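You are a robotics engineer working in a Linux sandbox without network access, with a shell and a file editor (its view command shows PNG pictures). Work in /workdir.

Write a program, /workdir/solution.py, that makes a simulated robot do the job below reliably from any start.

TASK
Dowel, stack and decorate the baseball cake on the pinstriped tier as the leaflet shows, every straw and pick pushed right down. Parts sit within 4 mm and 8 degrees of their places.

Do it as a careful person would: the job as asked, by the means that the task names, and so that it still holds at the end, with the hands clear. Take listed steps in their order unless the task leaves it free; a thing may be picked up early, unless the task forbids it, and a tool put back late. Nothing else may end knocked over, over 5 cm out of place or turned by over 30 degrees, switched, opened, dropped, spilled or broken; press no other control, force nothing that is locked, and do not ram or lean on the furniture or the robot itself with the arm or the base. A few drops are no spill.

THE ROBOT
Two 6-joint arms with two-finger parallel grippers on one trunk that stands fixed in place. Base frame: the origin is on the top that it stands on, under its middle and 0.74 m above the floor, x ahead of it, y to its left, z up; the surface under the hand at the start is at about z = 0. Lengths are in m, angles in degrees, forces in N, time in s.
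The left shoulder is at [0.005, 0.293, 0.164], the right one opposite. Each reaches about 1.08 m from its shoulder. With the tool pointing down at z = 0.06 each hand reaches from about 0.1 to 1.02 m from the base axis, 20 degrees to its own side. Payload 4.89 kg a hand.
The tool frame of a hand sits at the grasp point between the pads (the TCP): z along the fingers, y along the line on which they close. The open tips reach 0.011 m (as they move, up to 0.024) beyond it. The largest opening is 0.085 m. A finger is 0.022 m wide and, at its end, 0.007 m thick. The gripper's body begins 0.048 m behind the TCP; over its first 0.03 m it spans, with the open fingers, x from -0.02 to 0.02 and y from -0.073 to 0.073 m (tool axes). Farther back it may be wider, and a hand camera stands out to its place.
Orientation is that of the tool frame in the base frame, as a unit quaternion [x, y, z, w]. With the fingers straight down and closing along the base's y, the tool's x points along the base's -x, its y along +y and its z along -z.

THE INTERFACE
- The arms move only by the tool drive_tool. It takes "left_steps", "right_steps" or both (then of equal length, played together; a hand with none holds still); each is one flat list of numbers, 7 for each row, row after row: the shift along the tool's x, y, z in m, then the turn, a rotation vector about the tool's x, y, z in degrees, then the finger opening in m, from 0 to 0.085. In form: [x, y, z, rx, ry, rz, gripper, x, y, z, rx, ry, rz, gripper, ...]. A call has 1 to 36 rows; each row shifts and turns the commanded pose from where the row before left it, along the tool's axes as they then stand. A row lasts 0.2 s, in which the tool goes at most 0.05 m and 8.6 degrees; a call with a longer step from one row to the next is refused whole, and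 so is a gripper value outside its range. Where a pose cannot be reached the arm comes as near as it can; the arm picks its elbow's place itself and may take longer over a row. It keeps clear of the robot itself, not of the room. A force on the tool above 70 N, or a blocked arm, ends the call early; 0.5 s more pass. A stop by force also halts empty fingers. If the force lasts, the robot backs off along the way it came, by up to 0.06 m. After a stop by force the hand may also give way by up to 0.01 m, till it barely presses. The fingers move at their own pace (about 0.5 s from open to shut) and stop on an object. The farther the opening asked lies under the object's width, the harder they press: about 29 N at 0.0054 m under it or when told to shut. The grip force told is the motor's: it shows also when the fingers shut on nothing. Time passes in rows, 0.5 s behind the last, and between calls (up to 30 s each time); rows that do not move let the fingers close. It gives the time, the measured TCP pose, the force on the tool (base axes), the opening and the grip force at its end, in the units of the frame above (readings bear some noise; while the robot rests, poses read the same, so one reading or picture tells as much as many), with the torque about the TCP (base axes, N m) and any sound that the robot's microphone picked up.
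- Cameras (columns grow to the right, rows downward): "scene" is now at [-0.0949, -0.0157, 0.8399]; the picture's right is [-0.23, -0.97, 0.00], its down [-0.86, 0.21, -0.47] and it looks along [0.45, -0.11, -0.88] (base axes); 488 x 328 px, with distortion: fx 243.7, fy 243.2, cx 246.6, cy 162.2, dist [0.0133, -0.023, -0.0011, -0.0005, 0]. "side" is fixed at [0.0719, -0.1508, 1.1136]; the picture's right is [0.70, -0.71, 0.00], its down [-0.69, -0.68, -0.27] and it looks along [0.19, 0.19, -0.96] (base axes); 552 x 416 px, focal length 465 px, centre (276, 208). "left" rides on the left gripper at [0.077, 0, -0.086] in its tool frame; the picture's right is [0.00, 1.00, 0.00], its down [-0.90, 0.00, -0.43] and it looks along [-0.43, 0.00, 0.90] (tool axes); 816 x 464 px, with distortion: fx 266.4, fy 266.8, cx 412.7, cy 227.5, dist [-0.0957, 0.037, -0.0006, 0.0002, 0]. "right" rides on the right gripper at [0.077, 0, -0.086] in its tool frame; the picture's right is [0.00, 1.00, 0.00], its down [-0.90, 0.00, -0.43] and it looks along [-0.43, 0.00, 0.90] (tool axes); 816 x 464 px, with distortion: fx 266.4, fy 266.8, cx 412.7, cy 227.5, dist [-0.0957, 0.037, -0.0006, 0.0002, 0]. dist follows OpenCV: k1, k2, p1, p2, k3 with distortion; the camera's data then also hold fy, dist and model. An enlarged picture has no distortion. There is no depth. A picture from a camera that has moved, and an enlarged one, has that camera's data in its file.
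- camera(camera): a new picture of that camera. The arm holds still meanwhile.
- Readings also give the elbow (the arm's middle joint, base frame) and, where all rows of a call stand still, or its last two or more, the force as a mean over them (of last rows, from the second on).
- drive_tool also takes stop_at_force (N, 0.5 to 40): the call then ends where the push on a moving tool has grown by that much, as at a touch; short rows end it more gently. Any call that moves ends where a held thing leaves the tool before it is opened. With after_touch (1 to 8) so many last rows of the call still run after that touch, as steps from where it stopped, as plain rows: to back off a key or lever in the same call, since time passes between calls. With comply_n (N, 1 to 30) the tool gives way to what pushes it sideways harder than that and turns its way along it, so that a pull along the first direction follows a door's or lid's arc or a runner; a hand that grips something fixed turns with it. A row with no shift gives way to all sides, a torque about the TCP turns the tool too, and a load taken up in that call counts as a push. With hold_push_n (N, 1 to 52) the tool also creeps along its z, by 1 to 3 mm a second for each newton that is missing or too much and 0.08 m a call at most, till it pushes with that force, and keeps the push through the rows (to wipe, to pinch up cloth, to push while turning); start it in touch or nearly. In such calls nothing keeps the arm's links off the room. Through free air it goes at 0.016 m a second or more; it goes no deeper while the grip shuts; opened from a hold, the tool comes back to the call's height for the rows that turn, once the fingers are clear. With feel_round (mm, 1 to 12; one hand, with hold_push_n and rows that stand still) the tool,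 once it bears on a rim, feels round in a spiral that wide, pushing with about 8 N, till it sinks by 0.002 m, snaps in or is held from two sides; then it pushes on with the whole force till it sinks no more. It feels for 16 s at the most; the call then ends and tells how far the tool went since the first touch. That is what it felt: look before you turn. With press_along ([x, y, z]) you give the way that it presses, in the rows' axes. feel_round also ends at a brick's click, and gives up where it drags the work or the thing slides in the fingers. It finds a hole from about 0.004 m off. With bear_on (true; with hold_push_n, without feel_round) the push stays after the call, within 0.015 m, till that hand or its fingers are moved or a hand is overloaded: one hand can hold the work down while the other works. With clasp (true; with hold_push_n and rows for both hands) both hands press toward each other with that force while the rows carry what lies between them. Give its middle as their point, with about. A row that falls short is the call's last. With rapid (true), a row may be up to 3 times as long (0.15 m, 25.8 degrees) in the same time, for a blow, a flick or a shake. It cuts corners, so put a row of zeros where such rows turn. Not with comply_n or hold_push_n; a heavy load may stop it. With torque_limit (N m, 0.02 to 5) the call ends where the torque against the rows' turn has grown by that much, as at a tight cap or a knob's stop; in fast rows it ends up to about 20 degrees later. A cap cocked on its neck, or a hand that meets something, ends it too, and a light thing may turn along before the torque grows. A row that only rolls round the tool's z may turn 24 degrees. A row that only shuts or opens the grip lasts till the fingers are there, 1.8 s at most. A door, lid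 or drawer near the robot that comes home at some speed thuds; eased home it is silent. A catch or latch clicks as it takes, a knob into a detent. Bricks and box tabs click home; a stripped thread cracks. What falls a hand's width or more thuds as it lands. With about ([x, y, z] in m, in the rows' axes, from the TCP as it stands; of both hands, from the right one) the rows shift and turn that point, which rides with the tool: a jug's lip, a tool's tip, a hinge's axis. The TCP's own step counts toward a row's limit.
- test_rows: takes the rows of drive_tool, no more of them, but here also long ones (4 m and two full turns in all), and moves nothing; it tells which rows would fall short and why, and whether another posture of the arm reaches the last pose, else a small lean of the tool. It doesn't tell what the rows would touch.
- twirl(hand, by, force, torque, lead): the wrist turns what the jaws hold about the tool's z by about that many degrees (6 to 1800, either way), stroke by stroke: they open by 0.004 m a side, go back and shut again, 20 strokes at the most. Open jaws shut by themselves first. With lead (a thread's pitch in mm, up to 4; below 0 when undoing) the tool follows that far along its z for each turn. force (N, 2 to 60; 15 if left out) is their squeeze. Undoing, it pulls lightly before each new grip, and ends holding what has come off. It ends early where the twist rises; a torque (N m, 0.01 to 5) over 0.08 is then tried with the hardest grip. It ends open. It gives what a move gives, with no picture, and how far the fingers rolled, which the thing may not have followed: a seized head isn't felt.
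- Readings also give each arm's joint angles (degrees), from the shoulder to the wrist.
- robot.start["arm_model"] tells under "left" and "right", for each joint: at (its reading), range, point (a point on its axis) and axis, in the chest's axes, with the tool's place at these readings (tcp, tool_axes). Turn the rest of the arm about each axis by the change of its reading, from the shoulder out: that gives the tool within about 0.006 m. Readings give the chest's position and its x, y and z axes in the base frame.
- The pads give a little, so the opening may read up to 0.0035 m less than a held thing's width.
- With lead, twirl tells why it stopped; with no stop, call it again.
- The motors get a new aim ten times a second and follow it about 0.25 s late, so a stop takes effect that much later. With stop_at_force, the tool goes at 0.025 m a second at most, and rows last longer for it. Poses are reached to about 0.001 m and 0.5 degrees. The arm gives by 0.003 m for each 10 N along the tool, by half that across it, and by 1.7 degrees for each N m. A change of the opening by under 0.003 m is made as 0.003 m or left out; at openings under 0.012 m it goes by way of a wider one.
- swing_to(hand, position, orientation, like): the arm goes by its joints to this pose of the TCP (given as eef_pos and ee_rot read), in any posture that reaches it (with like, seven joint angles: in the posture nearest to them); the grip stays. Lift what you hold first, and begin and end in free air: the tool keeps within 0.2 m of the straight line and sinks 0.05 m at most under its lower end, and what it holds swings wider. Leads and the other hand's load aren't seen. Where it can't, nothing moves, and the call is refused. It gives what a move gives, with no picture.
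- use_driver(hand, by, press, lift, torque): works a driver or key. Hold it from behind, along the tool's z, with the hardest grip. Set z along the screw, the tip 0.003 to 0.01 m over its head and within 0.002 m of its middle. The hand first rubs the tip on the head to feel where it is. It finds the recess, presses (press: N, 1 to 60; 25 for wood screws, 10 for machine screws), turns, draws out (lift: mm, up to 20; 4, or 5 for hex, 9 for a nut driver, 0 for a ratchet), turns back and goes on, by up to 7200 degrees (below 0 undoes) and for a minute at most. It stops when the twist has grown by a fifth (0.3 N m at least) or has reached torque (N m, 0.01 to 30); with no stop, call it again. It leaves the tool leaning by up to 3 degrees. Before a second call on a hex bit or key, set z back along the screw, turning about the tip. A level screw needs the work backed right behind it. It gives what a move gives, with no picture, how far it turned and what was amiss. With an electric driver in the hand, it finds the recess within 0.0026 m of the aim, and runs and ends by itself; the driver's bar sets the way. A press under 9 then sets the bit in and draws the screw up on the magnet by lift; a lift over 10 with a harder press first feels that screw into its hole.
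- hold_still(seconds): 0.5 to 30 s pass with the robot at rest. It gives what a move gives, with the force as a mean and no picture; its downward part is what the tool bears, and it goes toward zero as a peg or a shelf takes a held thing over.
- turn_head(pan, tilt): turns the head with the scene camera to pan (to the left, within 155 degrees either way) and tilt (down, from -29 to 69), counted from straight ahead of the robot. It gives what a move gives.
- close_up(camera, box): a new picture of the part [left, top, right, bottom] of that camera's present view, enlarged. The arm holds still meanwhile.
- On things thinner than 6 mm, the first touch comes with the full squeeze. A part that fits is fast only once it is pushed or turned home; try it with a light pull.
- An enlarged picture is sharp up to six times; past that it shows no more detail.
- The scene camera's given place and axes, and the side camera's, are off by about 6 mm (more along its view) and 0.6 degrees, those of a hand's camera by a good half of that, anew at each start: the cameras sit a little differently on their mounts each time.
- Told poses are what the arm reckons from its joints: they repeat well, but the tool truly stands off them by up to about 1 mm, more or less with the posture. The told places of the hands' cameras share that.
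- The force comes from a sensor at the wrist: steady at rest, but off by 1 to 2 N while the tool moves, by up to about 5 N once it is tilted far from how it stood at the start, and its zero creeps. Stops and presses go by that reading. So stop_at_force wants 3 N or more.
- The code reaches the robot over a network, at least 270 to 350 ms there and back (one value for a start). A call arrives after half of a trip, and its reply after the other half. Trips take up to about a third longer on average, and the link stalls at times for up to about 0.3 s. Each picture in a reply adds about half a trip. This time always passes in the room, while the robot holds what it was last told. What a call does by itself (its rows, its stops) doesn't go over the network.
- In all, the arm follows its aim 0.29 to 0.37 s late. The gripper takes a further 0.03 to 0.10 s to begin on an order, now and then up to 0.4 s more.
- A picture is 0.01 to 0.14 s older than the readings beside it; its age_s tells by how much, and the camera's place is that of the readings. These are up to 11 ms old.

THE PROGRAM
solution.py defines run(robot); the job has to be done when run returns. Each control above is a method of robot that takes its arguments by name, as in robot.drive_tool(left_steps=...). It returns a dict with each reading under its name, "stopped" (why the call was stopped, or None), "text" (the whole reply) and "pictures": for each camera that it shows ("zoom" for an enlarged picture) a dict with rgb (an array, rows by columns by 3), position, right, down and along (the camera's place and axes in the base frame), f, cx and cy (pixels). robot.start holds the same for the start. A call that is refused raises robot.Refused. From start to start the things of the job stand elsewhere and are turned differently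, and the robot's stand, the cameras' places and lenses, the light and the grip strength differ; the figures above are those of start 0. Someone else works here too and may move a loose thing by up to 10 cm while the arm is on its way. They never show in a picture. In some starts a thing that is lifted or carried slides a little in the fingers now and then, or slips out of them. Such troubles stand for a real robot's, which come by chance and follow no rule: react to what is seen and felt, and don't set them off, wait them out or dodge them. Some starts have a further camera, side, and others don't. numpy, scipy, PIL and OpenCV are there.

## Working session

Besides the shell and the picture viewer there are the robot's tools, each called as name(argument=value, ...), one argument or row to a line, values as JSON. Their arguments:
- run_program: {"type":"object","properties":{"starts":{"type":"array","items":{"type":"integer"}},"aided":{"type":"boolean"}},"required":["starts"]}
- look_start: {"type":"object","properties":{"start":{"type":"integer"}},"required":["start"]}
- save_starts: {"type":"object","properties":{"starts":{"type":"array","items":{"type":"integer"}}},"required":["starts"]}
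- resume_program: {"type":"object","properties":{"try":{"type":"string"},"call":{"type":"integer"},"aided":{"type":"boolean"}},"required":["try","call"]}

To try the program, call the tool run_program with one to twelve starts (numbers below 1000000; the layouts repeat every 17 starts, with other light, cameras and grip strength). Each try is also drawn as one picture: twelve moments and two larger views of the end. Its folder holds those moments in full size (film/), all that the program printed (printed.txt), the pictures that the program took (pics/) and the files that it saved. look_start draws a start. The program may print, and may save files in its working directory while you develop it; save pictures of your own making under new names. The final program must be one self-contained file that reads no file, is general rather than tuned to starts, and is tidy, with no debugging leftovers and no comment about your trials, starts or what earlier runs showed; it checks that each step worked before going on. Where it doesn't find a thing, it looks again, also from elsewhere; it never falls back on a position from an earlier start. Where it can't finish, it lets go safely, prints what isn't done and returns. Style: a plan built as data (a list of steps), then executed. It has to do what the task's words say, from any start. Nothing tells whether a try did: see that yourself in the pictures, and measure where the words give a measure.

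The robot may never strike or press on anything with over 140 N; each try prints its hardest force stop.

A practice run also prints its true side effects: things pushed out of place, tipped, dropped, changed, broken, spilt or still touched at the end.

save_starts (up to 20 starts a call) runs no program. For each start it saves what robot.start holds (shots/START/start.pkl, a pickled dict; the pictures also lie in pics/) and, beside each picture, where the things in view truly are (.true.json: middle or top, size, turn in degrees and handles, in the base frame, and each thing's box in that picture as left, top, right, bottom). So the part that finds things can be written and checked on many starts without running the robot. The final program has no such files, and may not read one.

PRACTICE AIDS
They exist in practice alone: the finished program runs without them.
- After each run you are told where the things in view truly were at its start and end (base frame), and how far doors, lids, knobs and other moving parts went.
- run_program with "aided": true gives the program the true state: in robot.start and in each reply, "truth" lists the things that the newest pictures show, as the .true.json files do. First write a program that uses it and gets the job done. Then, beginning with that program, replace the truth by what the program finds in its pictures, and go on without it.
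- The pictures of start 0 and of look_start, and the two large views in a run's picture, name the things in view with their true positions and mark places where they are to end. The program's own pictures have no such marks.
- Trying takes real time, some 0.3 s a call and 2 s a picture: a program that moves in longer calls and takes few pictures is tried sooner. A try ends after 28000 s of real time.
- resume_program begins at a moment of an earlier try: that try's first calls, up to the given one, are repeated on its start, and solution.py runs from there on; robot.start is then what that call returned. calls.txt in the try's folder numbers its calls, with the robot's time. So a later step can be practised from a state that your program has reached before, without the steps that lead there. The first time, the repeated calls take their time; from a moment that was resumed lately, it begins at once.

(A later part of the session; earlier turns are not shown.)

```bash
cd /workdir; cat src/p5_find.py
```

```text
# ---------------------------------------------------------------- finding things

SURE = {'base': 0.7, 'grass': 0.5, 'ball': 0.65, 'rack': 0.45}
HINT = {'base': 0.7, 'grass': 0.3, 'ball': 0.8, 'rack': 0.5}
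YAW_SEARCH = {'base': (360, 2), 'grass': (120, 4), 'ball': (180, 6), 'rack': (180, 2)}
BORDER = ([(x, y) for x in np.linspace(-0.9, 0.9, 10) for y in (1, -1)]
          + [(x, y) for x in (1, -1) for y in np.linspace(-0.8, 0.8, 6)])


def ramp(value, low, high):
    return np.clip((value - low) / (high - low), 0, 1)


def on_ball(arc, side, outward=0.0):
    """A point by one of the ball's two seams, `arc` degrees from the top toward the front."""
    latitude = np.radians(24 + arc ** 2 / 550) + outward / BALL_RADIUS
    arc = np.radians(arc)
    return BALL_MIDDLE * UP + (BALL_RADIUS + 0.0005) * np.array(
        [np.cos(latitude) * np.sin(arc), side * np.sin(latitude), np.cos(latitude) * np.cos(arc)])


def dark_spots(view, point, size):
    """How much darker each pixel is than the surroundings of a spot of this size."""
    pixels = size / view.pixel_size(point)
    shrink = min(1.0, 15 / pixels)
    light = view.tones[..., LIGHT]
    small = cv2.resize(light, None, fx=shrink, fy=shrink, interpolation=cv2.INTER_AREA)
    kernel = cv2.getStructuringElement(cv2.MORPH_ELLIPSE, (int(pixels * shrink) | 1,) * 2)
    around = cv2.resize(cv2.morphologyEx(small, cv2.MORPH_CLOSE, kernel), light.shape[::-1])
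    return ramp(around - light, 0.08, 0.45)


def redness(view, point, blur):
    """How much redder each pixel is than the ball's icing around it."""
    green, pixel = view.tones[..., GREEN], view.pixel_size(point)
    around = cv2.blur(np.clip(green, -0.02, 0.05), (int(0.02 / pixel),) * 2)
    return ramp(around - cv2.GaussianBlur(green, (0, 0), max(blur / pixel - 0.7, 0.3)), 0.005, 0.00006 / blur + 0.01)


def probes(view, kind, middle, stacked):
    """What a thing looks like: (image, heights, points in its frame, weight).

    The least of the image's values at those heights counts, as a mean over the points."""
    light, warm, green = np.moveaxis(view.tones, -1, 0)
    if kind == 'rack':
        wood = ramp(np.hypot(warm, green), 0.15, 0.33) * (warm > -0.2) * (green < 0.45)
        inside, outside = ([(x * (RACK_SIZE[0] / 2 + gap), y * (RACK_SIZE[1] / 2 + gap)) for x, y in BORDER]
                           for gap in (-0.004, 0.005))
        spine = [(x, 0) for x in np.linspace(-0.08, 0.08, 9)]
        return [(wood, (0, RACK_TOP), inside, 0.7), (wood, (RACK_TOP,), spine, 0.3),
                (wood, (0, RACK_TOP), outside, -0.8)]
    top = TOPS[kind]
    dark = dark_spots(view, middle + top * UP, 0.024)
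    if kind == 'grass':
        plain = 1 - ramp(green, 0.25, 0.45) * (1 - dark)
        holes = GRASS_HOLES + ([] if stacked or middle[2] > 0 else [np.zeros(3)])
        return [(np.maximum(dark, plain), (top,), holes, 1),
                (plain, (top,), ring(0.05, range(0, 360, 30)), -1),
                (plain, (top,), ring(0.03, (0, 120, 240)) + ring(0.016, range(0, 360, 60)), -1)]
    plain = 1 - ramp(np.hypot(warm - 0.12, green), 0.4, 0.25) * ramp(light, -0.7, -0.4) * (1 - dark)
    if kind == 'base':
        between = ring(0.086, (16, -16, 48, -48, 80, -80, 105, -105, 150, -150, 180))
        found = [(dark, (top,), CANDLE_HOLES + PENNANT_HOLES, 1 if stacked else 0.6),
                 (plain, (top,), between, -1)]
        return found if stacked else found + [(dark, (top,), STRAW_HOLES + [np.zeros(3)], 0.4),
                                              (plain, (top,), ring(0.062, range(0, 360, 30)), -0.5)]
    red = redness(view, middle + top * UP, 0.002)
    found = [(dark, (top,), [np.zeros(3)], 0.3), (plain, (top,), ring(0.01, range(0, 360, 45)), -0.5)]
    for arc in (5, 16, 27, 38):
        for outward, weight in ((0, 0.175), (0.01, -0.08), (-0.01, -0.08)):
            points = [on_ball(way * arc, side, outward) for way in (1, -1) for side in (1, -1)]
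            found.append((red if weight > 0 else np.maximum(red, plain), (points[0][2],), points, weight))
    return found


def search(view, kind, middle, reach, stacked=False, count=1):
    """The best matches for a thing within `reach` of a place, as (score, thing)."""
    step = 0.002
    pad = int(0.115 / step)
    size = (np.broadcast_to(reach, 2) / step).astype(int)
    xs, ys = (step * np.arange(-n - pad, n + pad + 1) for n in size)
    grid = middle + np.stack([*np.meshgrid(xs, ys, indexing='ij'), np.zeros((len(xs), len(ys)))], -1)
    layers = []
    for image, heights, points, weight in probes(view, kind, middle, stacked):
        level = np.min([view.sample(np.float32(image), grid + z * UP) * view.holds(grid + z * UP)
                        for z in heights], axis=0)
        layers.append((cv2.GaussianBlur(level, (0, 0), 0.6) * np.float32(weight / len(points)),
                       np.array(points)[:, :2]))
    rows, columns = 2 * size + 1
    best, best_yaw = np.full((rows, columns), -np.inf, np.float32), np.zeros((rows, columns))
    for yaw in range(0, *YAW_SEARCH[kind]):
        total = np.zeros((rows, columns), np.float32)
        for level, points in layers:
            for i, j in np.rint(points @ turn('z', yaw)[:2, :2].T / step).astype(int) + pad:
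                total += level[i:i + rows, j:j + columns]
        best_yaw[total > best] = yaw
        best = np.maximum(best, total)
    found = []
    for _ in range(count):
        i, j = np.unravel_index(best.argmax(), best.shape)
        found.append((float(best[i, j]), Thing(kind, grid[i + pad, j + pad], best_yaw[i, j])))
        best[max(i - 35, 0):i + 35, max(j - 35, 0):j + 35] = -np.inf
    return found


def search_ball(view, middle, reach, count):
    """The best matches for the ball from afar: a pale disc that is warmer than all around it."""
    xs, ys = (np.arange(-span, span + 0.002, 0.004) for span in np.broadcast_to(reach, 2))
    feet = middle + np.stack(np.meshgrid(xs, ys, [0.0]), -1).reshape(-1, 3)
    middles = (feet + BALL_MIDDLE * UP)[:, None]
    rays = unit(middles - view.origin)
    across, angles = unit(np.cross(rays, view.tool[:, 0])), np.radians(np.arange(0, 360, 15))[:, None]
    spokes = BALL_RADIUS * (np.cos(angles) * across + np.sin(angles) * np.cross(rays, across))
    _, warm, green = np.moveaxis(view.tones, -1, 0)
    pale = np.float32(ramp(np.hypot(warm - 0.2, green), 0.4, 0.25))
    inner, outer = (view.sample(np.float32(warm), middles + share * spokes) for share in (0.85, 1.15))
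    inside = np.mean([view.sample(pale, middles + share * spokes) for share in (0.3, 0.55, 0.8)], axis=0)
    scores = (ramp(inner - outer, 0.02, 0.1) * inside * view.holds(middles + 1.15 * spokes)).mean(1)
    found = []
    for _ in range(count):
        best = scores.argmax()
        near = np.linalg.norm(feet - feet[best], axis=1) < 0.07
        found.append((float(scores[best]), Thing('ball', feet[near & (scores > scores[best] - 0.02)].mean(0))))
        scores[near] = 0
    return found


def hints(view, kind, middle, reach, count, stacked=False):
    """Likely places of a thing in a wide picture, as (score, thing)."""
    found = (search_ball(view, middle, reach, count) if kind == 'ball'
             else search(view, kind, middle, reach, stacked, count))
    return [(score, thing) for score, thing in found if score > HINT[kind]]


# ---------------------------------------------------------------- measuring by edges

@dataclass
class Outline:
    """Points on edges of a thing, the edges' directions there, and their weights."""
    points: np.ndarray
    tangents: np.ndarray
    weights: np.ndarray


def joined(*outlines):
    return Outline(*map(np.concatenate, zip(*map(astuple, outlines))))


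def arc(centre, radius, angles=range(0, 360, 12), weight=1.0):
    spokes = np.array(ring(1.0, angles))
    return Outline(centre + radius * spokes, np.cross(UP, spokes), np.full(len(spokes), weight / len(spokes)))


def edge(start, end, count=20, weight=1.0):
    return Outline(np.linspace(start, end, count + 2)[1:-1], np.tile(unit(end - start), (count, 1)),
                   np.full(count, weight / count))


class Edges:
    """Scores outlines against a picture."""

    def __init__(self, view, point, blur):
        self.view = view
        self.slopes = view.slopes(max(blur / view.pixel_size(point), 0.6))

    def score(self, outline, shifts=np.zeros((1, 1, 3)), pale=False):
        """How well the outline lies on edges (0 to 1) after each set of shifts of its points.

        With `pale`, an edge counts against it unless the brighter side is on the outline's left."""
        view, points = self.view, outline.points + shifts
        along = unit(view.project(outline.points + 1e-4 * outline.tangents) - view.project(outline.points))
        right, down = (view.sample(slope, points) for slope in self.slopes)
        leftward = right * along[..., 1:] - down * along[..., :1]
        across = np.linalg.norm(leftward, axis=-1)
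        lengthwise = np.linalg.norm(right * along[..., :1] + down * along[..., 1:], axis=-1)
        strength = np.sqrt(np.minimum(across, 0.5)) * 2 * np.maximum(across - lengthwise, 0) / (across + 0.01)
        if pale:
            strength *= np.clip(leftward[..., LIGHT] / 0.03, -1, 1)
        return (strength * view.holds(points) * outline.weights).sum(-1) / outline.weights.sum(-1)

    def slide(self, outline, reach, step, axes=np.eye(3)[:2]):
        """The shift along the axes that fits the outline best, and its score."""
        centre = np.zeros(3)
        for reach, step in ((reach, step), (step, step / 4)):
            ticks = np.arange(-reach, reach + step / 2, step)
            shifts = centre + np.array(list(itertools.product(ticks, repeat=len(axes)))) @ axes
            scores = self.score(outline, shifts[:, None])
            centre = shifts[scores.argmax()]
        return centre, float(scores.max())


def hole_outline(centre, radius):
    return joined(arc(centre, radius + CHAMFER), arc(centre - CHAMFER * UP, radius))


def holes_of(kind):
    """A tier's holes as (place in its frame, radius)."""
    if kind == 'base':
        return ([(hole, WIDE_HOLE) for hole in STRAW_HOLES]
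                + [(hole, NARROW_HOLE) for hole in CANDLE_HOLES + PENNANT_HOLES])
    return [(hole, WIDE_HOLE) for hole in GRASS_HOLES] if kind == 'grass' else [(np.zeros(3), NARROW_HOLE)]


def sight_holes(view, tier, holes, reach=0.004):
    """Those of the tier's holes that the picture shows, as (place in its frame, place seen)."""
    top = TOPS[tier.kind]
    edges, seen = Edges(view, tier.point((0, 0, top)), 0.0003), []
    for local, radius in holes:
        expected = tier.point(local, top)
        if view.holds(expected, 10):
            shift, score = edges.slide(hole_outline(expected, radius), reach, 0.0004)
            if score > 0.3:
                seen.append((local, expected + shift))
    return seen


def fit_tier(view, tier, reach=0.004, filled=()):
    """The tier as its free holes in the picture place it, or None; a single hole keeps the yaw."""
    holes = [hole for hole in holes_of(tier.kind) if not any(apart(hole[0], place) < 0.01 for place in filled)]
    if not holes:
        return tier
    seen = sight_holes(view, tier, holes, reach)
    while len(seen) >= min(len(holes), 3):
        local, found = (np.array(points) @ [1, 1j, 0] for points in zip(*seen))
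        twist = np.vdot(local - local.mean(), found - found.mean()) or np.exp(1j * np.radians(tier.yaw))
        centres = found - local * twist / abs(twist)
        errors = abs(centres - centres.mean())
        if errors.max() < 0.001:
            foot = np.array([centres.mean().real, centres.mean().imag, tier.foot[2]])
            return replace(tier, foot=foot, yaw=float(np.angle(twist, deg=True)))
        del seen[errors.argmax()]
    return None


def fit_squeezed_grass(view, grass):
    """The grass tier as its holes place it while it is squeezed and may have sunk, or None."""
    for sunk in (0, 0.006, -0.006, 0.012, 0.018, 0.024):
        guess = replace(grass, foot=grass.foot - sunk * UP)
        seen = sight_holes(view, guess, holes_of('grass'), 0.007)
        if len(seen) == 3:
            local, found = (np.array(points)[:, :2] for points in zip(*seen))
            left, scales, right = np.linalg.svd((found - found.mean(0)).T @ np.linalg.pinv(local.T))
            if abs(scales[0] - 1) < 0.05 and scales[1] > 0.89 * scales[0]:
                top = view.origin + (at_height(found.mean(0), guess.top[2]) - view.origin) / scales[0]
                yaw = grass.yaw + wrap(heading((left @ right)[:, 0]) - grass.yaw)
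                return replace(grass, foot=top - GRASS_TOP * UP, yaw=yaw)
    return None


def fit_ball_yaw(view, ball):
    """The ball's yaw, from its stitches: they are chevrons that all point to its back."""
    red = np.float32(redness(view, ball.point((0, 0, BALL_TOP)), 0.0005))
    stitches = np.array([on_ball(-5.0 + 10.55 * index + 1.35 * abs(arm), side, arm * 0.001)
                         for index in range(-3, 5) for side in (1, -1) for arm in (-2.2, -1.2, 1.2, 2.2)])
    yaws = ball.yaw + np.r_[np.arange(-8, 8, 0.5), np.arange(172, 188, 0.5)]
    scores = np.array([view.sample(red, ball.foot + stitches @ turn('z', yaw).T).mean() for yaw in yaws])
    return yaws[scores.argmax()]


def icing(view):
    """Which pixels have the ball's colour."""
    _, warm, green = np.moveaxis(view.tones, -1, 0)
    return np.float32(ramp(warm, 0.04, 0.1) * ramp(warm, 0.45, 0.3) * ramp(green, 0.15, 0.08))


def spokes_about(axes, count):
    """Unit vectors evenly round each axis, and the directions in which they go round."""
    first = unit(np.cross(axes, (0.6, 0.8, 0.001)))
    angles = np.linspace(0, 2 * np.pi, count, endpoint=False)[:, None]
    spokes = np.cos(angles) * first + np.sin(angles) * np.cross(axes, first)
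    return spokes, np.cross(axes, spokes)


def lying_looks(view, middles, tops):
    """For balls with these middles and axes: the outline, points on the icing, and which of those show."""
    middles, tops = middles[:, None], tops[:, None]
    sight, plate = unit(middles - view.origin), middles - BALL_MIDDLE * tops
    depth = ((plate - view.origin) * tops).sum(-1)

    def bare(points):
        rays = points - view.origin
        crossing = view.origin + rays * (depth / (rays * tops).sum(-1))[..., None]
        covered = (depth > 0) & (np.linalg.norm(crossing - plate, axis=-1) < PLATE_RADIUS)
        return ~covered & (((points - plate) * tops).sum(-1) > 0.003)

    spokes, rounds = spokes_about(sight, 24)
    grazing = np.arccos(BALL_RADIUS / np.linalg.norm(middles[0] - view.origin))
    limb, *skin = (middles + BALL_RADIUS * (np.sin(angle) * spokes - np.cos(angle) * sight)
                   for angle in (grazing, 0.4, 0.75, 1.05))
    spokes, plate_rounds = spokes_about(tops, 24)
    rim, bore = plate + PLATE_RADIUS * spokes, plate + 0.0088 * spokes[:, ::2]
    rays, openness = unit(rim - view.origin), abs((sight * tops).sum(-1))
    shown = ((depth > 0) | (((rim - middles) * rays).sum(-1) < 0)
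             | (np.linalg.norm(np.cross(rim - middles, rays), axis=-1) > BALL_RADIUS))
    parts = [(limb, rounds, bare(limb)), (rim, plate_rounds, shown * np.maximum(openness, 0.4)),
             (bore, plate_rounds[:, ::2], (depth > 0) * openness * np.ones(12))]
    skin = np.concatenate(skin, 1)
    return Outline(*(np.concatenate(part, 1) for part in zip(*parts))), skin, bare(skin)


def fit_lying_ball(view, feet):
    """The toppled ball that fits the picture best near one of these places, as (score, thing)."""
    chance, pale = np.random.default_rng(0), icing(view)
    middles = feet + LYING_MIDDLE * UP
    tops = np.zeros_like(middles)
    for count, spread, blur in ((12000, 0.3, 0.004), (5000, 0.2, 0.003), (2500, 0.1, 0.002),
                                (1000, 0.05, 0.001), (1000, 0.02, 0.001)):
        parents = chance.integers(len(middles), size=count)
        middles = middles[parents] + chance.normal(size=(count, 3)) * spread * [0.02, 0.02, 0]
        tops = unit(tops[parents] + chance.normal(size=(count, 3)) * spread)
        outline, skin, bare = lying_looks(view, middles, tops)
        edges = Edges(view, middles[0], blur).score(outline) * outline.weights.sum(1) / 40
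        colour = ((view.sample(pale, skin) - 0.5 * bare) * (2 * bare - 1) * view.holds(skin)).mean(1)
        scores = (edges + colour) * (tops[:, 2] < 0.25)
        best = np.argsort(-scores)[:count // 60]
        middles, tops = middles[best], tops[best]
    note('lying', round(edges[best[0]], 2), round(colour[best[0]], 2), middles[0], tops[0])  # dev
    return scores[best[0]], Thing('ball', at_height(middles[0], 0), toppled=tops[0])


def rack_outline(view, rack):
    corners = [rack.point((x * RACK_SIZE[0] / 2, y * RACK_SIZE[1] / 2, 0))
               for x, y in ((1, 1), (-1, 1), (-1, -1), (1, -1), (1, 1))]
    sides = list(zip(corners, corners[1:]))
    return joined(*(edge(a + RACK_TOP * UP, b + RACK_TOP * UP) for a, b in sides),
                  *(edge(a, b) for a, b in sides if np.cross(b - a, view.origin - a)[2] < 0))


def fit_rack(view, rack):
    """The rack as the edges of its top place it."""
    edges, fits = Edges(view, rack.foot, 0.0008), []
    for yaw in rack.yaw + np.arange(-4, 4.1, 0.5):
        shift, score = edges.slide(rack_outline(view, replace(rack, yaw=yaw)), 0.006, 0.001)
        fits.append((score, yaw, tuple(rack.foot + shift)))
    _, yaw, foot = max(fits)
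    return replace(rack, foot=np.array(foot), yaw=yaw)


def colour_of(kind, tones):
    """How well the tones fit the colour of a kind of stick."""
    _, warm, green = np.moveaxis(tones, -1, 0)
    if kind == 'long straw':
        return ramp(warm, 0.25, -0.3)
    if kind in ('short straw', 'red pennant'):
        return ramp(green, -0.08, -0.3) * ramp(warm, *((1.0, 0.7) if kind == 'short straw' else (0.4, 0.7)))
    if kind == 'rod':
        return ramp(abs(warm - 0.45), 0.3, 0.15) * ramp(green, 0.04, 0.07)
    if kind == 'candle':
        return ramp(warm, 0.6, 0.9) * ramp(abs(green - 0.07), 0.2, 0.12)
    return ramp(warm, 0.5, 0.8) * ramp(green, 0.13, 0.28)


def likeness(views, stick):
    """How well the pictures show the stick's colour where the stick would be."""
    points = np.array([stick.point(local) for local in STICKS[stick.kind].coloured])
    points = points + np.array([np.zeros(3)] + ring(0.0025, range(0, 360, 60)))[:, None]
    values = []
    for view in views:
        shown = view.holds(points).all(0)
        if shown.mean() >= 0.5:
            values.append(colour_of(stick.kind, view.sample(view.tones, points[:, shown])).mean(1).max())
    return np.mean(values) if values else 0.0


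def read_rack(views, rack, kinds):
    """Deals the kinds out to the rack's slots by their colours; gives the fit and the sticks."""
    def best(kind, slot):
        yaws = rack.yaw + np.arange(0, STICKS[kind].flat or 1, 90)
        options = [Thing(kind, rack.point(slot, STICKS[kind].racked), yaw, rack) for yaw in yaws]
        return max(((likeness(views, stick), stick) for stick in options), key=lambda pair: pair[0])

    table = {kind: [best(kind, slot) for slot in SLOTS] for kind in set(kinds)}
    scores = np.array([[score for score, _ in table[kind]] for kind in kinds])
    rows, slots = linear_sum_assignment(-scores)
    return scores[rows, slots].mean(), [table[kinds[row]][slot][1] for row, slot in zip(rows, slots)]


def fit_mount(views, base):
    """How a hand's camera sits on its mount, from pictures of the base tier's holes."""
    sightings = []
    for view in views:
        score, tier = search(view, 'base', base.foot, 0.03)[0]
        seen = sight_holes(view, tier, holes_of('base')) if score > SURE['base'] else []
        if len(seen) >= 5:
            sightings.append((view, np.array([local for local, _ in seen]),
                              view.project([place for _, place in seen])))
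    if len(sightings) < 2:
        return None

    def errors(guess):
        tier, out = Thing('base', at_height(guess[6:8], 0), np.degrees(guess[8])), []
        for view, holes, pixels in sightings:
            view.remount(guess[:6])
            places = tier.foot + holes @ turn('z', tier.yaw).T
            out.append((view.on_level(pixels, BASE_TOP) - places)[:, :2].ravel() / 0.0003)
        return np.concatenate(out + [guess[:3] / 0.004, guess[3:6] / 0.006])

    fit = least_squares(errors, np.r_[np.zeros(6), base.foot[:2], np.radians(base.yaw)], x_scale=0.001)
    return fit.x[:6] if np.std(fit.fun[:-6]) < 1.5 else None


def shaft(view, top, radius, low, high, weight):
    """Both sides of an upright cylinder, between two heights counted from `top`."""
    side = radius * unit(np.cross(UP, top - view.origin))
    return joined(*(edge(top + low * UP + way * side, top + high * UP + way * side, 12, weight / 2)
                    for way in (1, -1)))


def head_outline(view, stick):
    """The edges around a stick's upper end."""
    top = stick.point((0, 0, STICKS[stick.kind].length))
    far = heading(top - view.origin) + np.arange(-80, 81, 10)
    if 'straw' in stick.kind:
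        return joined(arc(top, 0.006), arc(top, 0.0052, weight=0.6), shaft(view, top, 0.006, -0.022, 0, 1))
    if stick.kind == 'rod':
        return joined(arc(top, 0.0037), shaft(view, top, 0.006, -0.05, -0.006, 1.5))
    if stick.kind == 'candle':
        return joined(arc(top, 0.0045, weight=0.7), arc(top - 0.004 * UP, 0.0064, far),
                      shaft(view, top, 0.0064, -0.026, -0.004, 1))
    if stick.kind != 'star':
        flag = [edge(stick.point((0.004, y, 0.134)), stick.point((0.03, y, 0.127)), 8, 0.2)
                for y in (0.0013, -0.0013)]
        return joined(arc(top, 0.003, weight=1.5), shaft(view, top, 0.003, -0.03, 0, 1), *flag)
    rim = [(radius * np.sin(angle), 0.06 + radius * np.cos(angle))
           for radius, angle in zip((0.022, 0.0095) * 3, np.radians(np.arange(-72, 73, 36)))]
    faces = [[stick.point((x, y, z)) for x, z in rim] for y in (0.004, -0.004)]
    return joined(*(edge(a, b, 6, 2) for a, b in list(zip(*faces))[::2]),
                  *(edge(a, b, 6) for face in faces for a, b in zip(face, face[1:])))


def fit_stick(view, stick, reach=0.005):
    """The stick, upright under its top as a close picture shows that, and how sure this is."""
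    stick = replace(stick, foot=stick.point((STICKS[stick.kind].lean, 0, 0)))
    outline = head_outline(view, stick)
    shift, score = Edges(view, outline.points[0], 0.0003).slide(outline, reach, 0.0004)
    return replace(stick, foot=stick.foot + shift), score


def fit_tip(view, tip, radius, middle):
    """Where a held stick's lower end is seen against a dark hole, or None; its height is taken as known.

    The end lies near the plane between the pads, of which `middle` is a point."""
    edges, side = Edges(view, tip, 0.00025), view.tool[:, 1]
    away = unit(at_height(tip - view.origin, 0))
    start = tip - (tip - middle) @ side * side
    end = arc(start, radius, heading(-away) + np.arange(-65, 66, 5))
    sides = shaft(view, start, radius, 0.001, 0.001 + 3.5 * radius, 1)
    shifts = np.array([along * away + across * side for along in np.arange(-0.006, 0.0061, 0.0002)
                       for across in np.arange(-0.0034, 0.0035, 0.0002)])[:, None]
    clearness = edges.score(end, shifts, pale=True)
    best = np.argmax(clearness + 0.3 * edges.score(end, shifts) + 0.7 * edges.score(sides, shifts))
    note('tip', round(clearness[best], 2), ((start + shifts[best, 0] - tip) @ np.array([away, side]).T * 1000).round(1), round(shifts[best, 0] @ side * 1000, 1))  # dev
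    return start + shifts[best, 0] if clearness[best] > 0.5 else None


def fit_hole(view, hole, tip, stem):
    """Where a hole is that a held stick partly hides; None if it is unclear."""
    outline = hole_outline(hole, stem + 0.0003)
    rays = view.origin - outline.points
    heights = tip[2] - hole[2] + np.linspace(0, 0.05, 50)[:, None, None]
    sight_lines = outline.points + rays / rays[:, 2:] * heights
    hidden = (np.linalg.norm((sight_lines - tip)[..., :2], axis=-1) < stem + 0.0005).any(0)
    outline.weights = outline.weights * np.where(hidden, 0.05, 1)
    shift, score = Edges(view, hole, 0.0003).slide(outline, 0.005, 0.0004)
    note('hole', round(score, 2), (shift[:2] * 1000).round(1), round(hidden.mean(), 2))  # dev
    return hole + shift if score > 0.5 else None


def straw_pride(view, straw):
    """How far a straw stands out of its hole, by how far its colour reaches; None if it is not there."""
    ray = straw.top - view.origin
    away, spans = unit(at_height(ray, 0)), np.arange(0.002, 0.024, 0.0002)
    points = straw.top + np.outer(spans, away)[:, None] + np.outer((-0.001, 0, 0.001), np.cross(UP, away))
    coloured = colour_of(straw.kind, view.sample(view.tones, points)).mean(1) > 0.5
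    if coloured.sum() < 3:
        return None
    return (spans[coloured][-1] - STICKS[straw.kind].stem) * -ray[2] / (ray @ away)


def first_line(views, outline, axis, reach):
    """How far a straight outline goes along an axis till it lies on an edge, or None."""
    ticks = np.arange(0, reach, 0.002)
    shifts = np.outer(ticks, axis)[:, None]
    scores = np.max([Edges(view, outline.points.mean(0) + axis * reach / 2, 0.0015).score(outline, shifts)
                     * view.clear_of_fingers(outline.points + shifts).mean(1) for view in views], axis=0)
    peaks = find_peaks(scores, height=max(0.12, 0.55 * scores.max()))[0]
    note('line', axis, [(round(ticks[i], 3), round(scores[i], 2)) for i in peaks])  # dev
    return ticks[peaks[0]] if len(peaks) else None


def first_faint_line(view, start, end, axis, reach):
    """The same for a faint edge, which has to show in each third of its length; 0 if there is none."""
    ticks, thirds = np.arange(0, reach, 0.002), np.linspace(start, end, 4)
    edges = Edges(view, start, 0.0015)
    scores = [edges.score(edge(a, b), np.outer(ticks, axis)[:, None]) for a, b in zip(thirds, thirds[1:])]
    peaks = find_peaks(maximum_filter1d(scores, 3).min(0), height=0.045)[0]
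    return ticks[peaks[0]] if len(peaks) else 0.0
```

```bash
cd /workdir; cat src/p7_sticks.py src/p9_ball.py
```

```text
# ---------------------------------------------------------------- straws, rod and picks

STICK_OPENING, HOVER = 0.03, 0.014
FLAG_PLAY = np.array([0, 4, -4, 8, -8])       # how far a flag may stand askew between the pads
SCAN = (0, -0.004, 0.004, -0.008, 0.008)
DITHER = [np.zeros(3)] * 2 + ring(0.0014, (0, 180, 90, 270)) + ring(0.0028, range(0, 360, 60))


@dataclass
class Seat:
    """Where a kind of stick belongs: a hole of a tier, and the stick's turn against the tier."""
    kind: str
    tier: str
    hole: np.ndarray
    turn: float = 0.0

    def mouth(self, rig):
        return rig.the(self.tier).point(self.hole, TOPS[self.tier])

    def yaw(self, rig):
        return rig.the(self.tier).yaw + self.turn

    def occupant(self, rig):
        return next((stick for stick in rig.all(self.kind, placed=True)
                     if apart(stick.foot, self.mouth(rig)) < 0.008), None)

    def fill(self, rig, stick):
        stick.foot = self.mouth(rig) - STICKS[self.kind].sink * UP
        stick.on, stick.yaw = rig.the(self.tier), self.yaw(rig)


def stick_job(rig, seat, stick):
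    kind, mouth = STICKS[stick.kind], seat.mouth(rig)
    pick = Visit(stick.foot + kind.grip * UP, max(RACK_TOP - kind.racked + 0.015, 0.045), STICK_OPENING,
                 [stick.top - 0.003 * UP], [stick])
    depth = min(kind.sink, kind.grip - finger_reach(0) - 0.002)
    place = Visit(mouth + (kind.grip - depth) * UP, depth + HOVER, kind.width + 0.012,
                  [mouth + 0.003 * UP], [stick], rig.the(seat.tier))
    if not kind.flat:
        return Job(pick, place)
    turns = seat.yaw(rig) - stick.yaw + np.arange(0, 360, kind.flat)
    if stick.kind == 'star':
        return Job(pick, place, stick.yaw + np.array([0, 180]), turns)
    return Job(pick, place, stick.yaw + 180 + FLAG_PLAY, turns, yaw_costs=abs(FLAG_PLAY) / 2)


def spare_sticks(rig, kind):
    """Those still in their rack, first the ones that are most in the right arm's way."""
    return sorted(rig.all(kind, placed=False), key=lambda stick: rig.right.arm.distance(stick.foot))


def rehearse_stick(rig, seat):
    if seat.occupant(rig):
        return 0.0
    for stick in spare_sticks(rig, seat.kind):
        cost = least_cost(rig, stick_job(rig, seat, stick))
        if np.isfinite(cost):
            seat.fill(rig, stick)
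            return cost
    return np.inf


def plan_stick(rig, seat):
    trouble = Trouble(f'no {seat.kind} is left')
    for stick in spare_sticks(rig, seat.kind):
        try:
            return stick, choose_stance(rig, stick_job(rig, seat, stick))
        except Trouble as error:
            trouble = error
    raise trouble


def pinch_stick(hand, kind):
    """Shuts the fingers on a stick, no harder than it takes to hold it."""
    for number, pinch in enumerate(kind.pinches):
        if number:
            hand.grip(kind.width + 0.009)
        hand.grip(kind.width - pinch)
        note('grip', pinch, hand.width, hand.squeeze)  # dev
        if hand.squeeze > 3.5:
            return


def take_stick(stance, stick):
    """Draws the stick out of its rack."""
    hand, kind = stance.hand, STICKS[stick.kind]
    hand.opening = STICK_OPENING
    hand.travel(stance.picking[-1])
    view = close_up(hand, [stick.top, stick.top - 0.03 * UP], 0.035)
    seen, score = fit_stick(view, stick)
    keepv(view, 'pre_' + stick.kind, stick=stick.foot, yaw=stick.yaw, kind=stick.kind)  # dev
    note('pre', stick.kind, round(score, 2), round(likeness([view], seen), 2), ((seen.foot - stick.foot)[:2] * 1000).round(1))  # dev
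    if score < 0.2 or likeness([view], seen) < 0.3:
        raise Trouble(f'the {stick.kind} is not where it was')
    spot, above = seen.foot + kind.grip * UP, hand.position[2]
    hand.go(at_height(spot, above - 0.008), stance.pick_axes)
    touched = hand.feel(spot, stance.pick_axes, step=0.005, force=5)
    if not touched:
        pinch_stick(hand, kind)
    if touched or not hand.gripping or abs(hand.width - kind.width) > 0.004:
        hand.release(STICK_OPENING)
        hand.go(at_height(hand.position, above))
        raise Trouble(f'the fingers have missed the {stick.kind}')
    hand.take(stick)
    hand.rise(stance.job.pick.rise, step=0.015)


def move_tip(hand, axes, place, **options):
    """Takes the held stick's end to a place, or till it touches something."""
    return hand.feel(place - axes @ hand.hold, axes, **options)


def back_out(hand, mouth):
    """Lifts the held stick's end off the top that it has met; if that came early, it hangs lower."""
    if hand.held_foot[2] > mouth[2] + 0.001:
        note('hangs lower', hand.held_foot[2] - mouth[2], hand.force)  # dev
        hand.note_foot(at_height(hand.held_foot, mouth[2] - 0.001))
    hand.rise(mouth[2] + 0.005 - hand.held_foot[2], step=0.004)


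def hover(hand, axes, mouth, offset):
    """Takes the held stick's end to a place just above the hole; a touch counts if it comes twice."""
    for _ in range(3):
        if not all(move_tip(hand, axes, mouth + offset, step=step) for step in (0.002, 0.001)):
            return
        back_out(hand, mouth)


def look_at_tip(hand, mouth):
    view = close_up(hand, [hand.held_foot + 0.025 * UP, mouth], 0.018)
    keepv(view, 'aim_' + hand.held.kind, tip=hand.held_foot, hole=mouth, kind=hand.held.kind)  # dev
    return view


def find_hole(hand, mouth):
    """Where a hole is seen, or None; the held stick steps aside while it hides too much of it."""
    for aside in (0, 0.007, 0.007):
        if aside:
            hand.feel(hand.position + aside * unit(at_height(hand.axes[:, 0], 0)), step=0.002)
        seen = fit_hole(look_at_tip(hand, mouth), mouth, hand.held_foot, STICKS[hand.held.kind].stem)
        if seen is not None:
            return seen
    return None


def find_tip(hand, axes, mouth):
    """Notes where the held stick's end is, by holding its edge in front of the dark hole."""
    stem, ray = STICKS[hand.held.kind].stem, mouth - hand.position - axes @ CAMERA
    away = unit(at_height(ray, 0))
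    for offset in SCAN:
        hover(hand, axes, mouth, offset * away + min(stem * -ray[2] / (ray @ away), HOVER) * UP)
        seen = fit_tip(look_at_tip(hand, mouth), at_height(mouth, hand.held_foot[2]), stem, hand.position)
        if seen is not None:
            hand.note_foot(seen)
            return


def sound_tip(hand, axes, mouth):
    """Draws the held stick out, and notes how low it hangs by touching the rim of the hole with it."""
    rim = mouth - 0.005 * unit(at_height(axes[:, 0], 0))
    hand.rise(mouth[2] + 0.025 - hand.held_foot[2], step=0.004)
    move_tip(hand, axes, rim + 0.025 * UP, step=0.002)
    if move_tip(hand, axes, rim - 0.012 * UP, step=0.0007):
        note('sounded', hand.held_foot[2] - mouth[2])  # dev
        hand.note_foot(at_height(hand.held_foot, mouth[2] - 0.001))


def enter_hole(hand, axes, mouth):
    """Feels whether the held stick's end goes into a hole here."""
    hover(hand, axes, mouth, 0.0025 * UP)
    for force in (3, 5):
        move_tip(hand, axes, mouth - 0.008 * UP, step=0.0007, force=force)
        note('entry', force, ((hand.held_foot - mouth) * 1000).round(1))  # dev
        if hand.held_foot[2] < mouth[2] - 0.0052:
            return True
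    return False


def push_home(hand, axes, mouth, sink):
    """Pushes the held stick down till it bottoms, or as far as the fingers can follow; gives the depth."""
    level, limit = mouth - axes @ hand.hold, STICKS[hand.held.kind].grip - finger_reach(0) - 0.002
    hand.feel(level - (limit if limit < sink else sink - 0.009) * UP, axes, step=0.003, force=4)
    for force in (4, 5.5):
        if limit > sink or level[2] - hand.position[2] < limit - 0.002:
            hand.feel(level - min(sink + 0.008, limit) * UP, axes, force=force)
        note('home', round((level[2] - hand.position[2]) * 1000, 1), bool(hand.rig.state['stopped']))  # dev
        if level[2] - hand.position[2] > min(sink, limit) - 0.007:
            break
    return level[2] - hand.position[2]


def sink_stick(hand, axes, mouth, sink):
    """Works the held stick into a hole that is `sink` deep; a straw is later pressed the rest of the way."""
    enough = min(sink - 0.007, 0.025 if 'straw' in hand.held.kind else sink)
    for offset in DITHER:
        find_tip(hand, axes, mouth)
        if enter_hole(hand, axes, mouth + offset):
            if push_home(hand, axes, mouth + offset, sink) > enough:
                return
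            sound_tip(hand, axes, mouth)
        back_out(hand, mouth)
    raise Trouble(f'the {hand.held.kind} does not go into its hole')


def return_stick(stance):
    """Stands the held stick in its rack again."""
    hand, stick, place = stance.hand, stance.hand.held, stance.job.place
    if apart(hand.position, place.spot) < 0.01:
        hand.go(at_height(hand.position, place.spot[2] + place.rise), step=0.008)
    hand.travel(stance.picking[-1])
    slot = at_height(stick.foot, RACK_TOP)
    seen = find_hole(hand, slot)
    sink_stick(hand, stance.pick_axes, slot if seen is None else seen, RACK_TOP - stick.foot[2])
    hand.release(STICK_OPENING)
    hand.rise(stance.job.pick.rise)


def insert_stick(stance, mouth):
    """Sets the held stick into a hole and lets go; gives where the hole was seen."""
    hand, kind = stance.hand, STICKS[stance.hand.held.kind]
    hand.travel(stance.placing[-1])
    mouth = find_hole(hand, mouth)
    if mouth is None:
        raise Trouble('the hole is not where it was')
    sink_stick(hand, stance.place_axes, mouth, kind.sink)
    hand.release(kind.width + 0.012)
    return mouth


def press_straw(hand, straw):
    """Presses a straw flush with the shut finger tips."""
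    above = hand.position
    hand.grip(0.004)
    flush = straw.top + finger_reach(0) * UP
    hand.feel(flush + 0.024 * UP, step=0.004)
    hand.feel(flush + 0.0005 * UP, force=5)
    hand.go(above)


def check_stick(hand, stick):
    """Makes sure by a close picture that the stick stands in its hole, and a straw flush."""
    for _ in range(3):
        view = close_up(hand, [stick.top, stick.top - 0.02 * UP], 0.03)
        keepv(view, 'after_' + stick.kind, stick=stick.foot, yaw=stick.yaw, kind=stick.kind)  # dev
        if 'straw' in stick.kind:
            pride = straw_pride(view, stick)
            note('pride', pride)  # dev
            if pride is None:
                break
            if pride < 0.0025:
                return
            press_straw(hand, stick)
        else:
            seen, score = fit_stick(view, stick)
            note('stands', round(score, 2), round(likeness([view], seen), 2), ((seen.foot - stick.foot)[:2] * 1000).round(1))  # dev
            if score > 0.18 and likeness([view], seen) > 0.2:
                return
            break
    raise Trouble(f'the {stick.kind} is not seen to be home')


def set_stick(rig, seat):
    stick = seat.occupant(rig)
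    if stick:
        hand = go_and_look(rig.hands, stick.top, 0.15, tilts=(20, 30, 10), ignore=rig.things)
        check_stick(hand, stick)
        return
    stick, stance = plan_stick(rig, seat)
    hand = stance.hand
    try:
        take_stick(stance, stick)
        mouth = insert_stick(stance, seat.mouth(rig))
    except Trouble:
        if hand.held and hand.gripping:
            return_stick(stance)
        raise
    seat.fill(rig, stick)
    stick.foot = at_height(mouth, stick.foot[2])
    hand.rise(0.04)
    check_stick(hand, stick)
    note('true', brief(sorted(tr(rig, stick.kind.split()[-1]), key=lambda t: apart(t['centre'], mouth))[:1]), mouth)  # dev


# ---------------------------------------------------------------- the ball

BALL_OPENING, BALL_PINCH, BALL_SQUEEZE = 0.085, 0.0765, 9.0
BALL_GRIP, BALL_LOOK = 0.024, 0.07      # from the ball's middle back to the TCP


def ball_job(rig):
    ball, grass, rod = rig.the('ball'), rig.the('grass'), rig.the('rod')
    pick = Visit(ball.foot + BALL_MIDDLE * UP, CARRY_HEIGHT, BALL_OPENING, [ball.top], [ball], back=BALL_GRIP)
    place = Visit(at_height(rod.foot, grass.top[2] + BALL_MIDDLE), CARRY_HEIGHT - grass.top[2], BALL_OPENING,
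                  [], [ball], back=BALL_GRIP)
    return Job(pick, place, turns=[rig.the('base').yaw - ball.yaw], tilts=(0, 6, -6, 11, -11), tilt_axis='x')


def rehearse_ball(rig):
    ball, grass = rig.the('ball'), rig.the('grass')
    cost = 0.0 if ball.placed else least_cost(rig, ball_job(rig))
    ball.foot, ball.yaw, ball.on = grass.top, rig.the('base').yaw, grass
    return cost


def behind(top, axes, distance):
    """The TCP's place at this distance from the middle of a ball with this top."""
    return top + (BALL_MIDDLE - BALL_TOP) * UP - distance * axes[:, 2]


def sight_rod(stance):
    """Where the rod's top is, as seen from the pose from which the hand will also see the ball's top."""
    hand, axes, rod = stance.hand, stance.place_axes, stance.hand.rig.the('rod')
    hand.travel(stance.placing[-1])
    try:
        hand.go(behind(rod.top, axes, BALL_LOOK), axes, step=0.005, stop_at_force=5)
        view = close_up(hand, [rod.top, rod.top - 0.03 * UP], 0.025)
    finally:
        hand.rise(0.04)
    seen, score = fit_stick(view, rod)
    keepv(view, 'rod_top')  # dev
    note('rod', round(score, 2), ((seen.foot - rod.foot) * 1000).round(1))  # dev
    if score < 0.2:
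        raise Trouble('the rod is not where it was')
    return seen.top


def sight_ball(hand, ball):
    view = close_up(hand, ball.top, 0.03)
    keepv(view, 'pre_ball')  # dev
    seen = fit_tier(view, ball, 0.006)
    if seen is None:
        raise Trouble('the ball is not where it was')
    note('ball', ((seen.foot - ball.foot) * 1000).round(1))  # dev
    ball.foot = seen.foot


def pinch_ball(hand, axes, ball):
    """Centres the ball between the fingers, works them well down its sides and shuts them gently."""
    hand.feel(behind(ball.top, axes, BALL_GRIP - 0.006), axes)
    hand.go(hand.position - 0.001 * axes[:, 2])
    hand.grip(BALL_PINCH + 0.0025)
    hand.grip(BALL_OPENING)
    across = at_height(axes[:, 1], 0)
    ball.foot = ball.foot + across * ((hand.position - ball.foot - BALL_MIDDLE * UP) @ axes[:, 1]) / (across @ across)
    hand.feel(behind(ball.top, axes, BALL_GRIP - 0.01), axes, force=9)
    hand.grip(BALL_PINCH)
    note('pinch', (axes.T @ (hand.position - ball.foot - BALL_MIDDLE * UP) * 1000).round(1), hand.width, hand.squeeze)  # dev
    if hand.squeeze < BALL_SQUEEZE:
        hand.grip(BALL_PINCH - 0.003)
        note('pinch', hand.width, hand.squeeze)  # dev
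    if not hand.gripping:
        raise Trouble('the fingers have missed the ball')


def take_ball(stance):
    """Takes the ball, which is wider than the fingers open, above its widest part and lifts it straight up."""
    hand, axes, ball = stance.hand, stance.pick_axes, stance.hand.rig.the('ball')
    hand.travel(stance.picking[1])
    try:
        sight_ball(hand, ball)
        hand.go(behind(ball.top, axes, BALL_LOOK), axes, step=0.005, stop_at_force=4)
        sight_ball(hand, ball)
        hand.go(behind(ball.top, axes, BALL_GRIP + 0.012), axes, step=0.003, stop_at_force=4)
        pinch_ball(hand, axes, ball)
        hand.take(ball)
        hand.rise(0.03, step=0.004)
        hand.rise(CARRY_HEIGHT - 0.03, step=0.012)
    except Trouble:
        if not (hand.held and hand.gripping):
            hand.release(BALL_OPENING)
            hand.go(at_height(hand.position, max(hand.position[2], 0.16)))
        raise


def thread_ball(hand, axes, rod_top, seat):
    """Lowers the held ball over the rod till it sits at the height `seat`."""
    for offset in ROD_DITHER:
        level = rod_top + offset - axes @ hand.hold
        touched = (hand.feel(level + 0.008 * UP, axes, step=0.003)
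                   or hand.feel(level - 0.008 * UP, axes, step=0.0008))
        note('thread', touched, ((hand.position - level) * 1000).round(1), hand.squeeze)  # dev
        if not touched:
            hand.feel(level + (seat - rod_top[2] - 0.004) * UP, axes, force=4)
            note('seat', hand.held_foot, hand.squeeze, hand.force)  # dev
            if hand.held_foot[2] < seat + 0.012:
                return
        hand.go(level + 0.014 * UP, step=0.004)
    raise Trouble('the ball does not find the rod')


def leave_ball(hand):
    hand.release(BALL_OPENING)
    hand.go(hand.position - 0.07 * hand.axes[:, 2], step=0.012)


def return_ball(stance):
    """Sets the held ball down where it stood."""
    hand, spot = stance.hand, stance.job.pick.tcp(stance.pick_axes)
    if apart(hand.position, spot) > 0.015:
        hand.go(at_height(hand.position, spot[2] + CARRY_HEIGHT), step=0.008)
        hand.travel(stance.picking[-1], pace=0.4)
    hand.go(at_height(hand.position, spot[2] + 0.015), step=0.012)
    hand.feel(at_height(hand.position, spot[2] - 0.005))
    leave_ball(hand)


def stack_ball(rig):
    ball, grass, base = rig.the('ball'), rig.the('grass'), rig.the('base')
    if not ball.placed:
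        examine(rig.hands, ball)
        stance = choose_stance(rig, ball_job(rig))
        hand = stance.hand
        hand.opening = BALL_OPENING
        rod_top = sight_rod(stance)
        try:
            take_ball(stance)
            hand.travel(stance.placing[-1], pace=0.4)
            thread_ball(hand, stance.place_axes, rod_top, grass.top[2])
        except Trouble:
            if hand.held and hand.gripping:
                return_ball(stance)
            elif hand.held:
                rig.note_fall(ball, hand.held_foot, grass)
            raise
        ball.foot, ball.yaw, ball.on = at_height(hand.held_foot, grass.top[2]), base.yaw, grass
        leave_ball(hand)
    examine(rig.hands, ball)
    note('stacked', (ball.foot - base.foot)[:2] * 1000, wrap(ball.yaw - base.yaw), brief(tr(rig, 'baseball', 'pinstr')))  # dev
    if apart(ball.foot, base.foot) > 0.006 or abs(wrap(ball.yaw - base.yaw)) > 7:
        raise Trouble('the ball does not sit right')
```

```bash
cd /workdir; cat src/p9m_room.py src/p9z_plan.py
```

```text
# ---------------------------------------------------------------- making room

BOARD_RADIUS, PUSH_RADIUS, PUSH_HEIGHT, PUSH_OPENING = 0.123, 0.131, 0.0275, 0.03
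TOO_TIGHT = 16


def rehearse(rig, steps, spot):
    """The costs of as many of the steps in a row as the arms could do with the cake at this spot."""
    base, saved = rig.the('base'), [replace(thing) for thing in rig.things]
    rig.shift(base, replace(base, foot=spot))
    costs = list(itertools.takewhile(lambda cost: cost < TOO_TIGHT,
                                     (step.rehearse(rig, *step.arguments) for step in steps)))
    for thing, was in zip(rig.things, saved):
        vars(thing).update(vars(was))
    return costs


def way_is_free(rig, spot):
    """Whether the cake's board can slide straight to this spot."""
    base, room = rig.the('base'), rig.room
    posts = [p for thing in rig.things if thing not in (base, *rig.riders(base)) for p in thing.posts()]
    way = np.linspace(base.foot, spot, 12) + 0.005 * UP
    gaps = np.minimum.reduce([gap_to_posts(way, posts + MAST + [hand.arm.column() for hand in rig.hands]),
                              room.leaflet_foot - way[:, 0], way[:, 1] - room.right_wall,
                              room.neighbour - way[:, 1]]) - BOARD_RADIUS
    return gaps.min() > min(0.008, gaps[0] - 0.001)


def push_job(rig, spot):
    """The fingers stand behind the board, leaning away from the cake."""
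    base = rig.the('base')
    behind_board = -(PUSH_RADIUS + 0.014) * unit(spot - base.foot)
    return Job(Visit(base.foot + behind_board + 0.042 * UP, 0.16, PUSH_OPENING, []),
               Visit(spot + behind_board + 0.042 * UP, 0.16, PUSH_OPENING, [], [base, *rig.riders(base)]),
               [heading(behind_board)], [0], tilts=(-6,))


def slide_cake(rig, spot):
    base = rig.the('base')
    way, stance = unit(spot - base.foot), choose_stance(rig, push_job(rig, spot))
    hand, axes, start = stance.hand, stance.pick_axes, stance.job.pick.spot
    hand.opening = PUSH_OPENING
    hand.travel(stance.picking[-1])
    try:
        hand.go(start, axes, step=0.008, stop_at_force=6)
        hand.go(at_height(start, PUSH_HEIGHT), axes, step=0.002, stop_at_force=4)
        if hand.position[2] > PUSH_HEIGHT + 0.003:
            raise Trouble('the fingers do not get down beside the board')
        hand.go(at_height(spot - PUSH_RADIUS * way, PUSH_HEIGHT), axes, step=0.003, stop_at_force=30)
    except Trouble:
        rig.barred_ways.append(way)
        raise
    finally:
        pushed = max((hand.position - base.foot) @ way + PUSH_RADIUS, 0)
        note('pushed', pushed, hand.force, hand.position)  # dev
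        rig.shift(base, replace(base, foot=base.foot + pushed * way))
        hand.go(hand.position - 0.014 * way * (pushed > 0) + 0.005 * UP, step=0.005)
        hand.rise(stance.job.place.rise)
    examine(rig.hands, base)


def make_room(rig, steps):
    """If the cake stands too near a shoulder for the next step, slides it to where most steps can be done."""
    foot = rig.the('base').foot
    if rehearse(rig, steps[:1], foot):
        return
    ticks = np.arange(-0.165, 0.17, 0.015)
    shifts = [np.array([x, y, 0]) for x in ticks for y in ticks if 0.02 < np.hypot(x, y) < 0.17]
    spots = [foot + shift for shift in shifts if all(unit(shift) @ way < 0.995 for way in rig.barred_ways)]
    merits = [(sum(TOO_TIGHT + 4 - cost for cost in rehearse(rig, steps, spot)) - 200 * apart(spot, foot), spot)
              for spot in spots if way_is_free(rig, spot) and least_cost(rig, push_job(rig, spot)) < TOO_TIGHT]
    merit, spot = max(merits, key=lambda pair: pair[0], default=(-np.inf, foot))
    note('room', len(merits), merit, spot - foot)  # dev
    if merit > -200 * apart(spot, foot):
        slide_cake(rig, spot)


# ---------------------------------------------------------------- the plan

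@dataclass
class Step:
    name: str
    perform: callable
    rehearse: callable = None
    arguments: tuple = ()
    concerns: tuple = ()        # what is looked at anew before another attempt
    attempts: int = 4
    vital: bool = True          # whether the later steps build on it
    berth: float = 0.0          # more room for the shoulders while places are only roughly known


def stick_steps(kind, tier, holes, turn=0.0):
    return [Step(f'{kind} {number}' if len(holes) > 1 else kind, set_stick, rehearse_stick,
                 (Seat(kind, tier, hole, turn),), (kind, 'base', tier), vital=kind in RACKS[0])
            for number, hole in enumerate(holes, 1)]


PLAN = [
    Step('finding the parts', find_things, attempts=2, berth=0.003),
    Step('checking the cameras', check_cameras, berth=0.003),
    Step('measuring the parts', measure_things, berth=0.002),
    *stick_steps('long straw', 'base', STRAW_HOLES),
    *stick_steps('rod', 'base', [np.zeros(3)]),
    Step('grass tier', stack_grass, rehearse_grass, concerns=('base', 'grass'), attempts=8),
    *stick_steps('short straw', 'grass', GRASS_HOLES),
    Step('ball', stack_ball, rehearse_ball, concerns=('base', 'ball'), attempts=8),
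    *stick_steps('candle', 'base', CANDLE_HOLES),
    *stick_steps('red pennant', 'base', PENNANT_HOLES[:1], -90),
    *stick_steps('yellow pennant', 'base', PENNANT_HOLES[1:], 90),
    *stick_steps('star', 'ball', [np.zeros(3)], 90),
]


def let_go(rig):
    """Sets down whatever a hand still holds, on what lies under it."""
    for hand in rig.hands:
        if hand.held and hand.gripping:
            hand.feel(at_height(hand.position, 0.03), step=0.002)
        if hand.held:
            hand.release(min(hand.width + 0.02, 0.085))
            hand.rise(0.05)


def review(rig, kinds):
    """Looks anew at these tiers, and at the racks of these sticks."""
    for kind in dict.fromkeys(kinds):
        things = rig.all(kind) if kind in TOPS else [stick.on for stick in rig.all(kind, placed=False)]
        for thing in things[:1]:
            try:
                examine(rig.hands, thing)
            except Trouble as trouble:
                print(trouble)


def clear_hands(rig):
    """Lets go, and takes any hand that is near the cake up and away."""
    let_go(rig)
    for hand, base in itertools.product(rig.hands, rig.all('base')):
        hand.keep_clear(base.foot + np.outer((0.05, 0.15, 0.25), UP), np.full(3, 0.14))


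def achieve(rig, steps):
    """Tries the first of the steps till it has worked; tells whether it has."""
    step = steps[0]
    rig.give_berth(step.berth)
    for attempt in range(step.attempts):
        note('==', step.name)  # dev
        try:
            let_go(rig)
            if attempt:
                review(rig, step.concerns)
            if step.rehearse:
                make_room(rig, steps)
            step.perform(rig, *step.arguments)
            save_world(rig, 'w_' + step.name.replace(' ', '_'))  # dev
            return True
        except Trouble as trouble:
            print(f'{step.name}: {trouble}')
            note('TROUBLE', trouble)  # dev
            if isinstance(trouble, OutOfReach):
                rig.give_berth(step.berth - 0.003)
    return False


def run(robot):
    rig = Rig(robot)
    DEV['rig'] = rig  # dev
    left_to_do = list(PLAN)
    left_to_do = DEV.get('resume', lambda rig, steps: steps)(rig, left_to_do)  # dev
    left_out = []
    while left_to_do:
        if achieve(rig, left_to_do):
            left_to_do.pop(0)
        elif left_to_do[0].vital:
            break
        else:
            left_out.append(left_to_do.pop(0))
    try:
        clear_hands(rig)
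    except Trouble as trouble:
        print(f'clearing the hands: {trouble}')
    undone = [step.name for step in left_out + left_to_do]
    print('not done: ' + ', '.join(undone) if undone else 'done')
```

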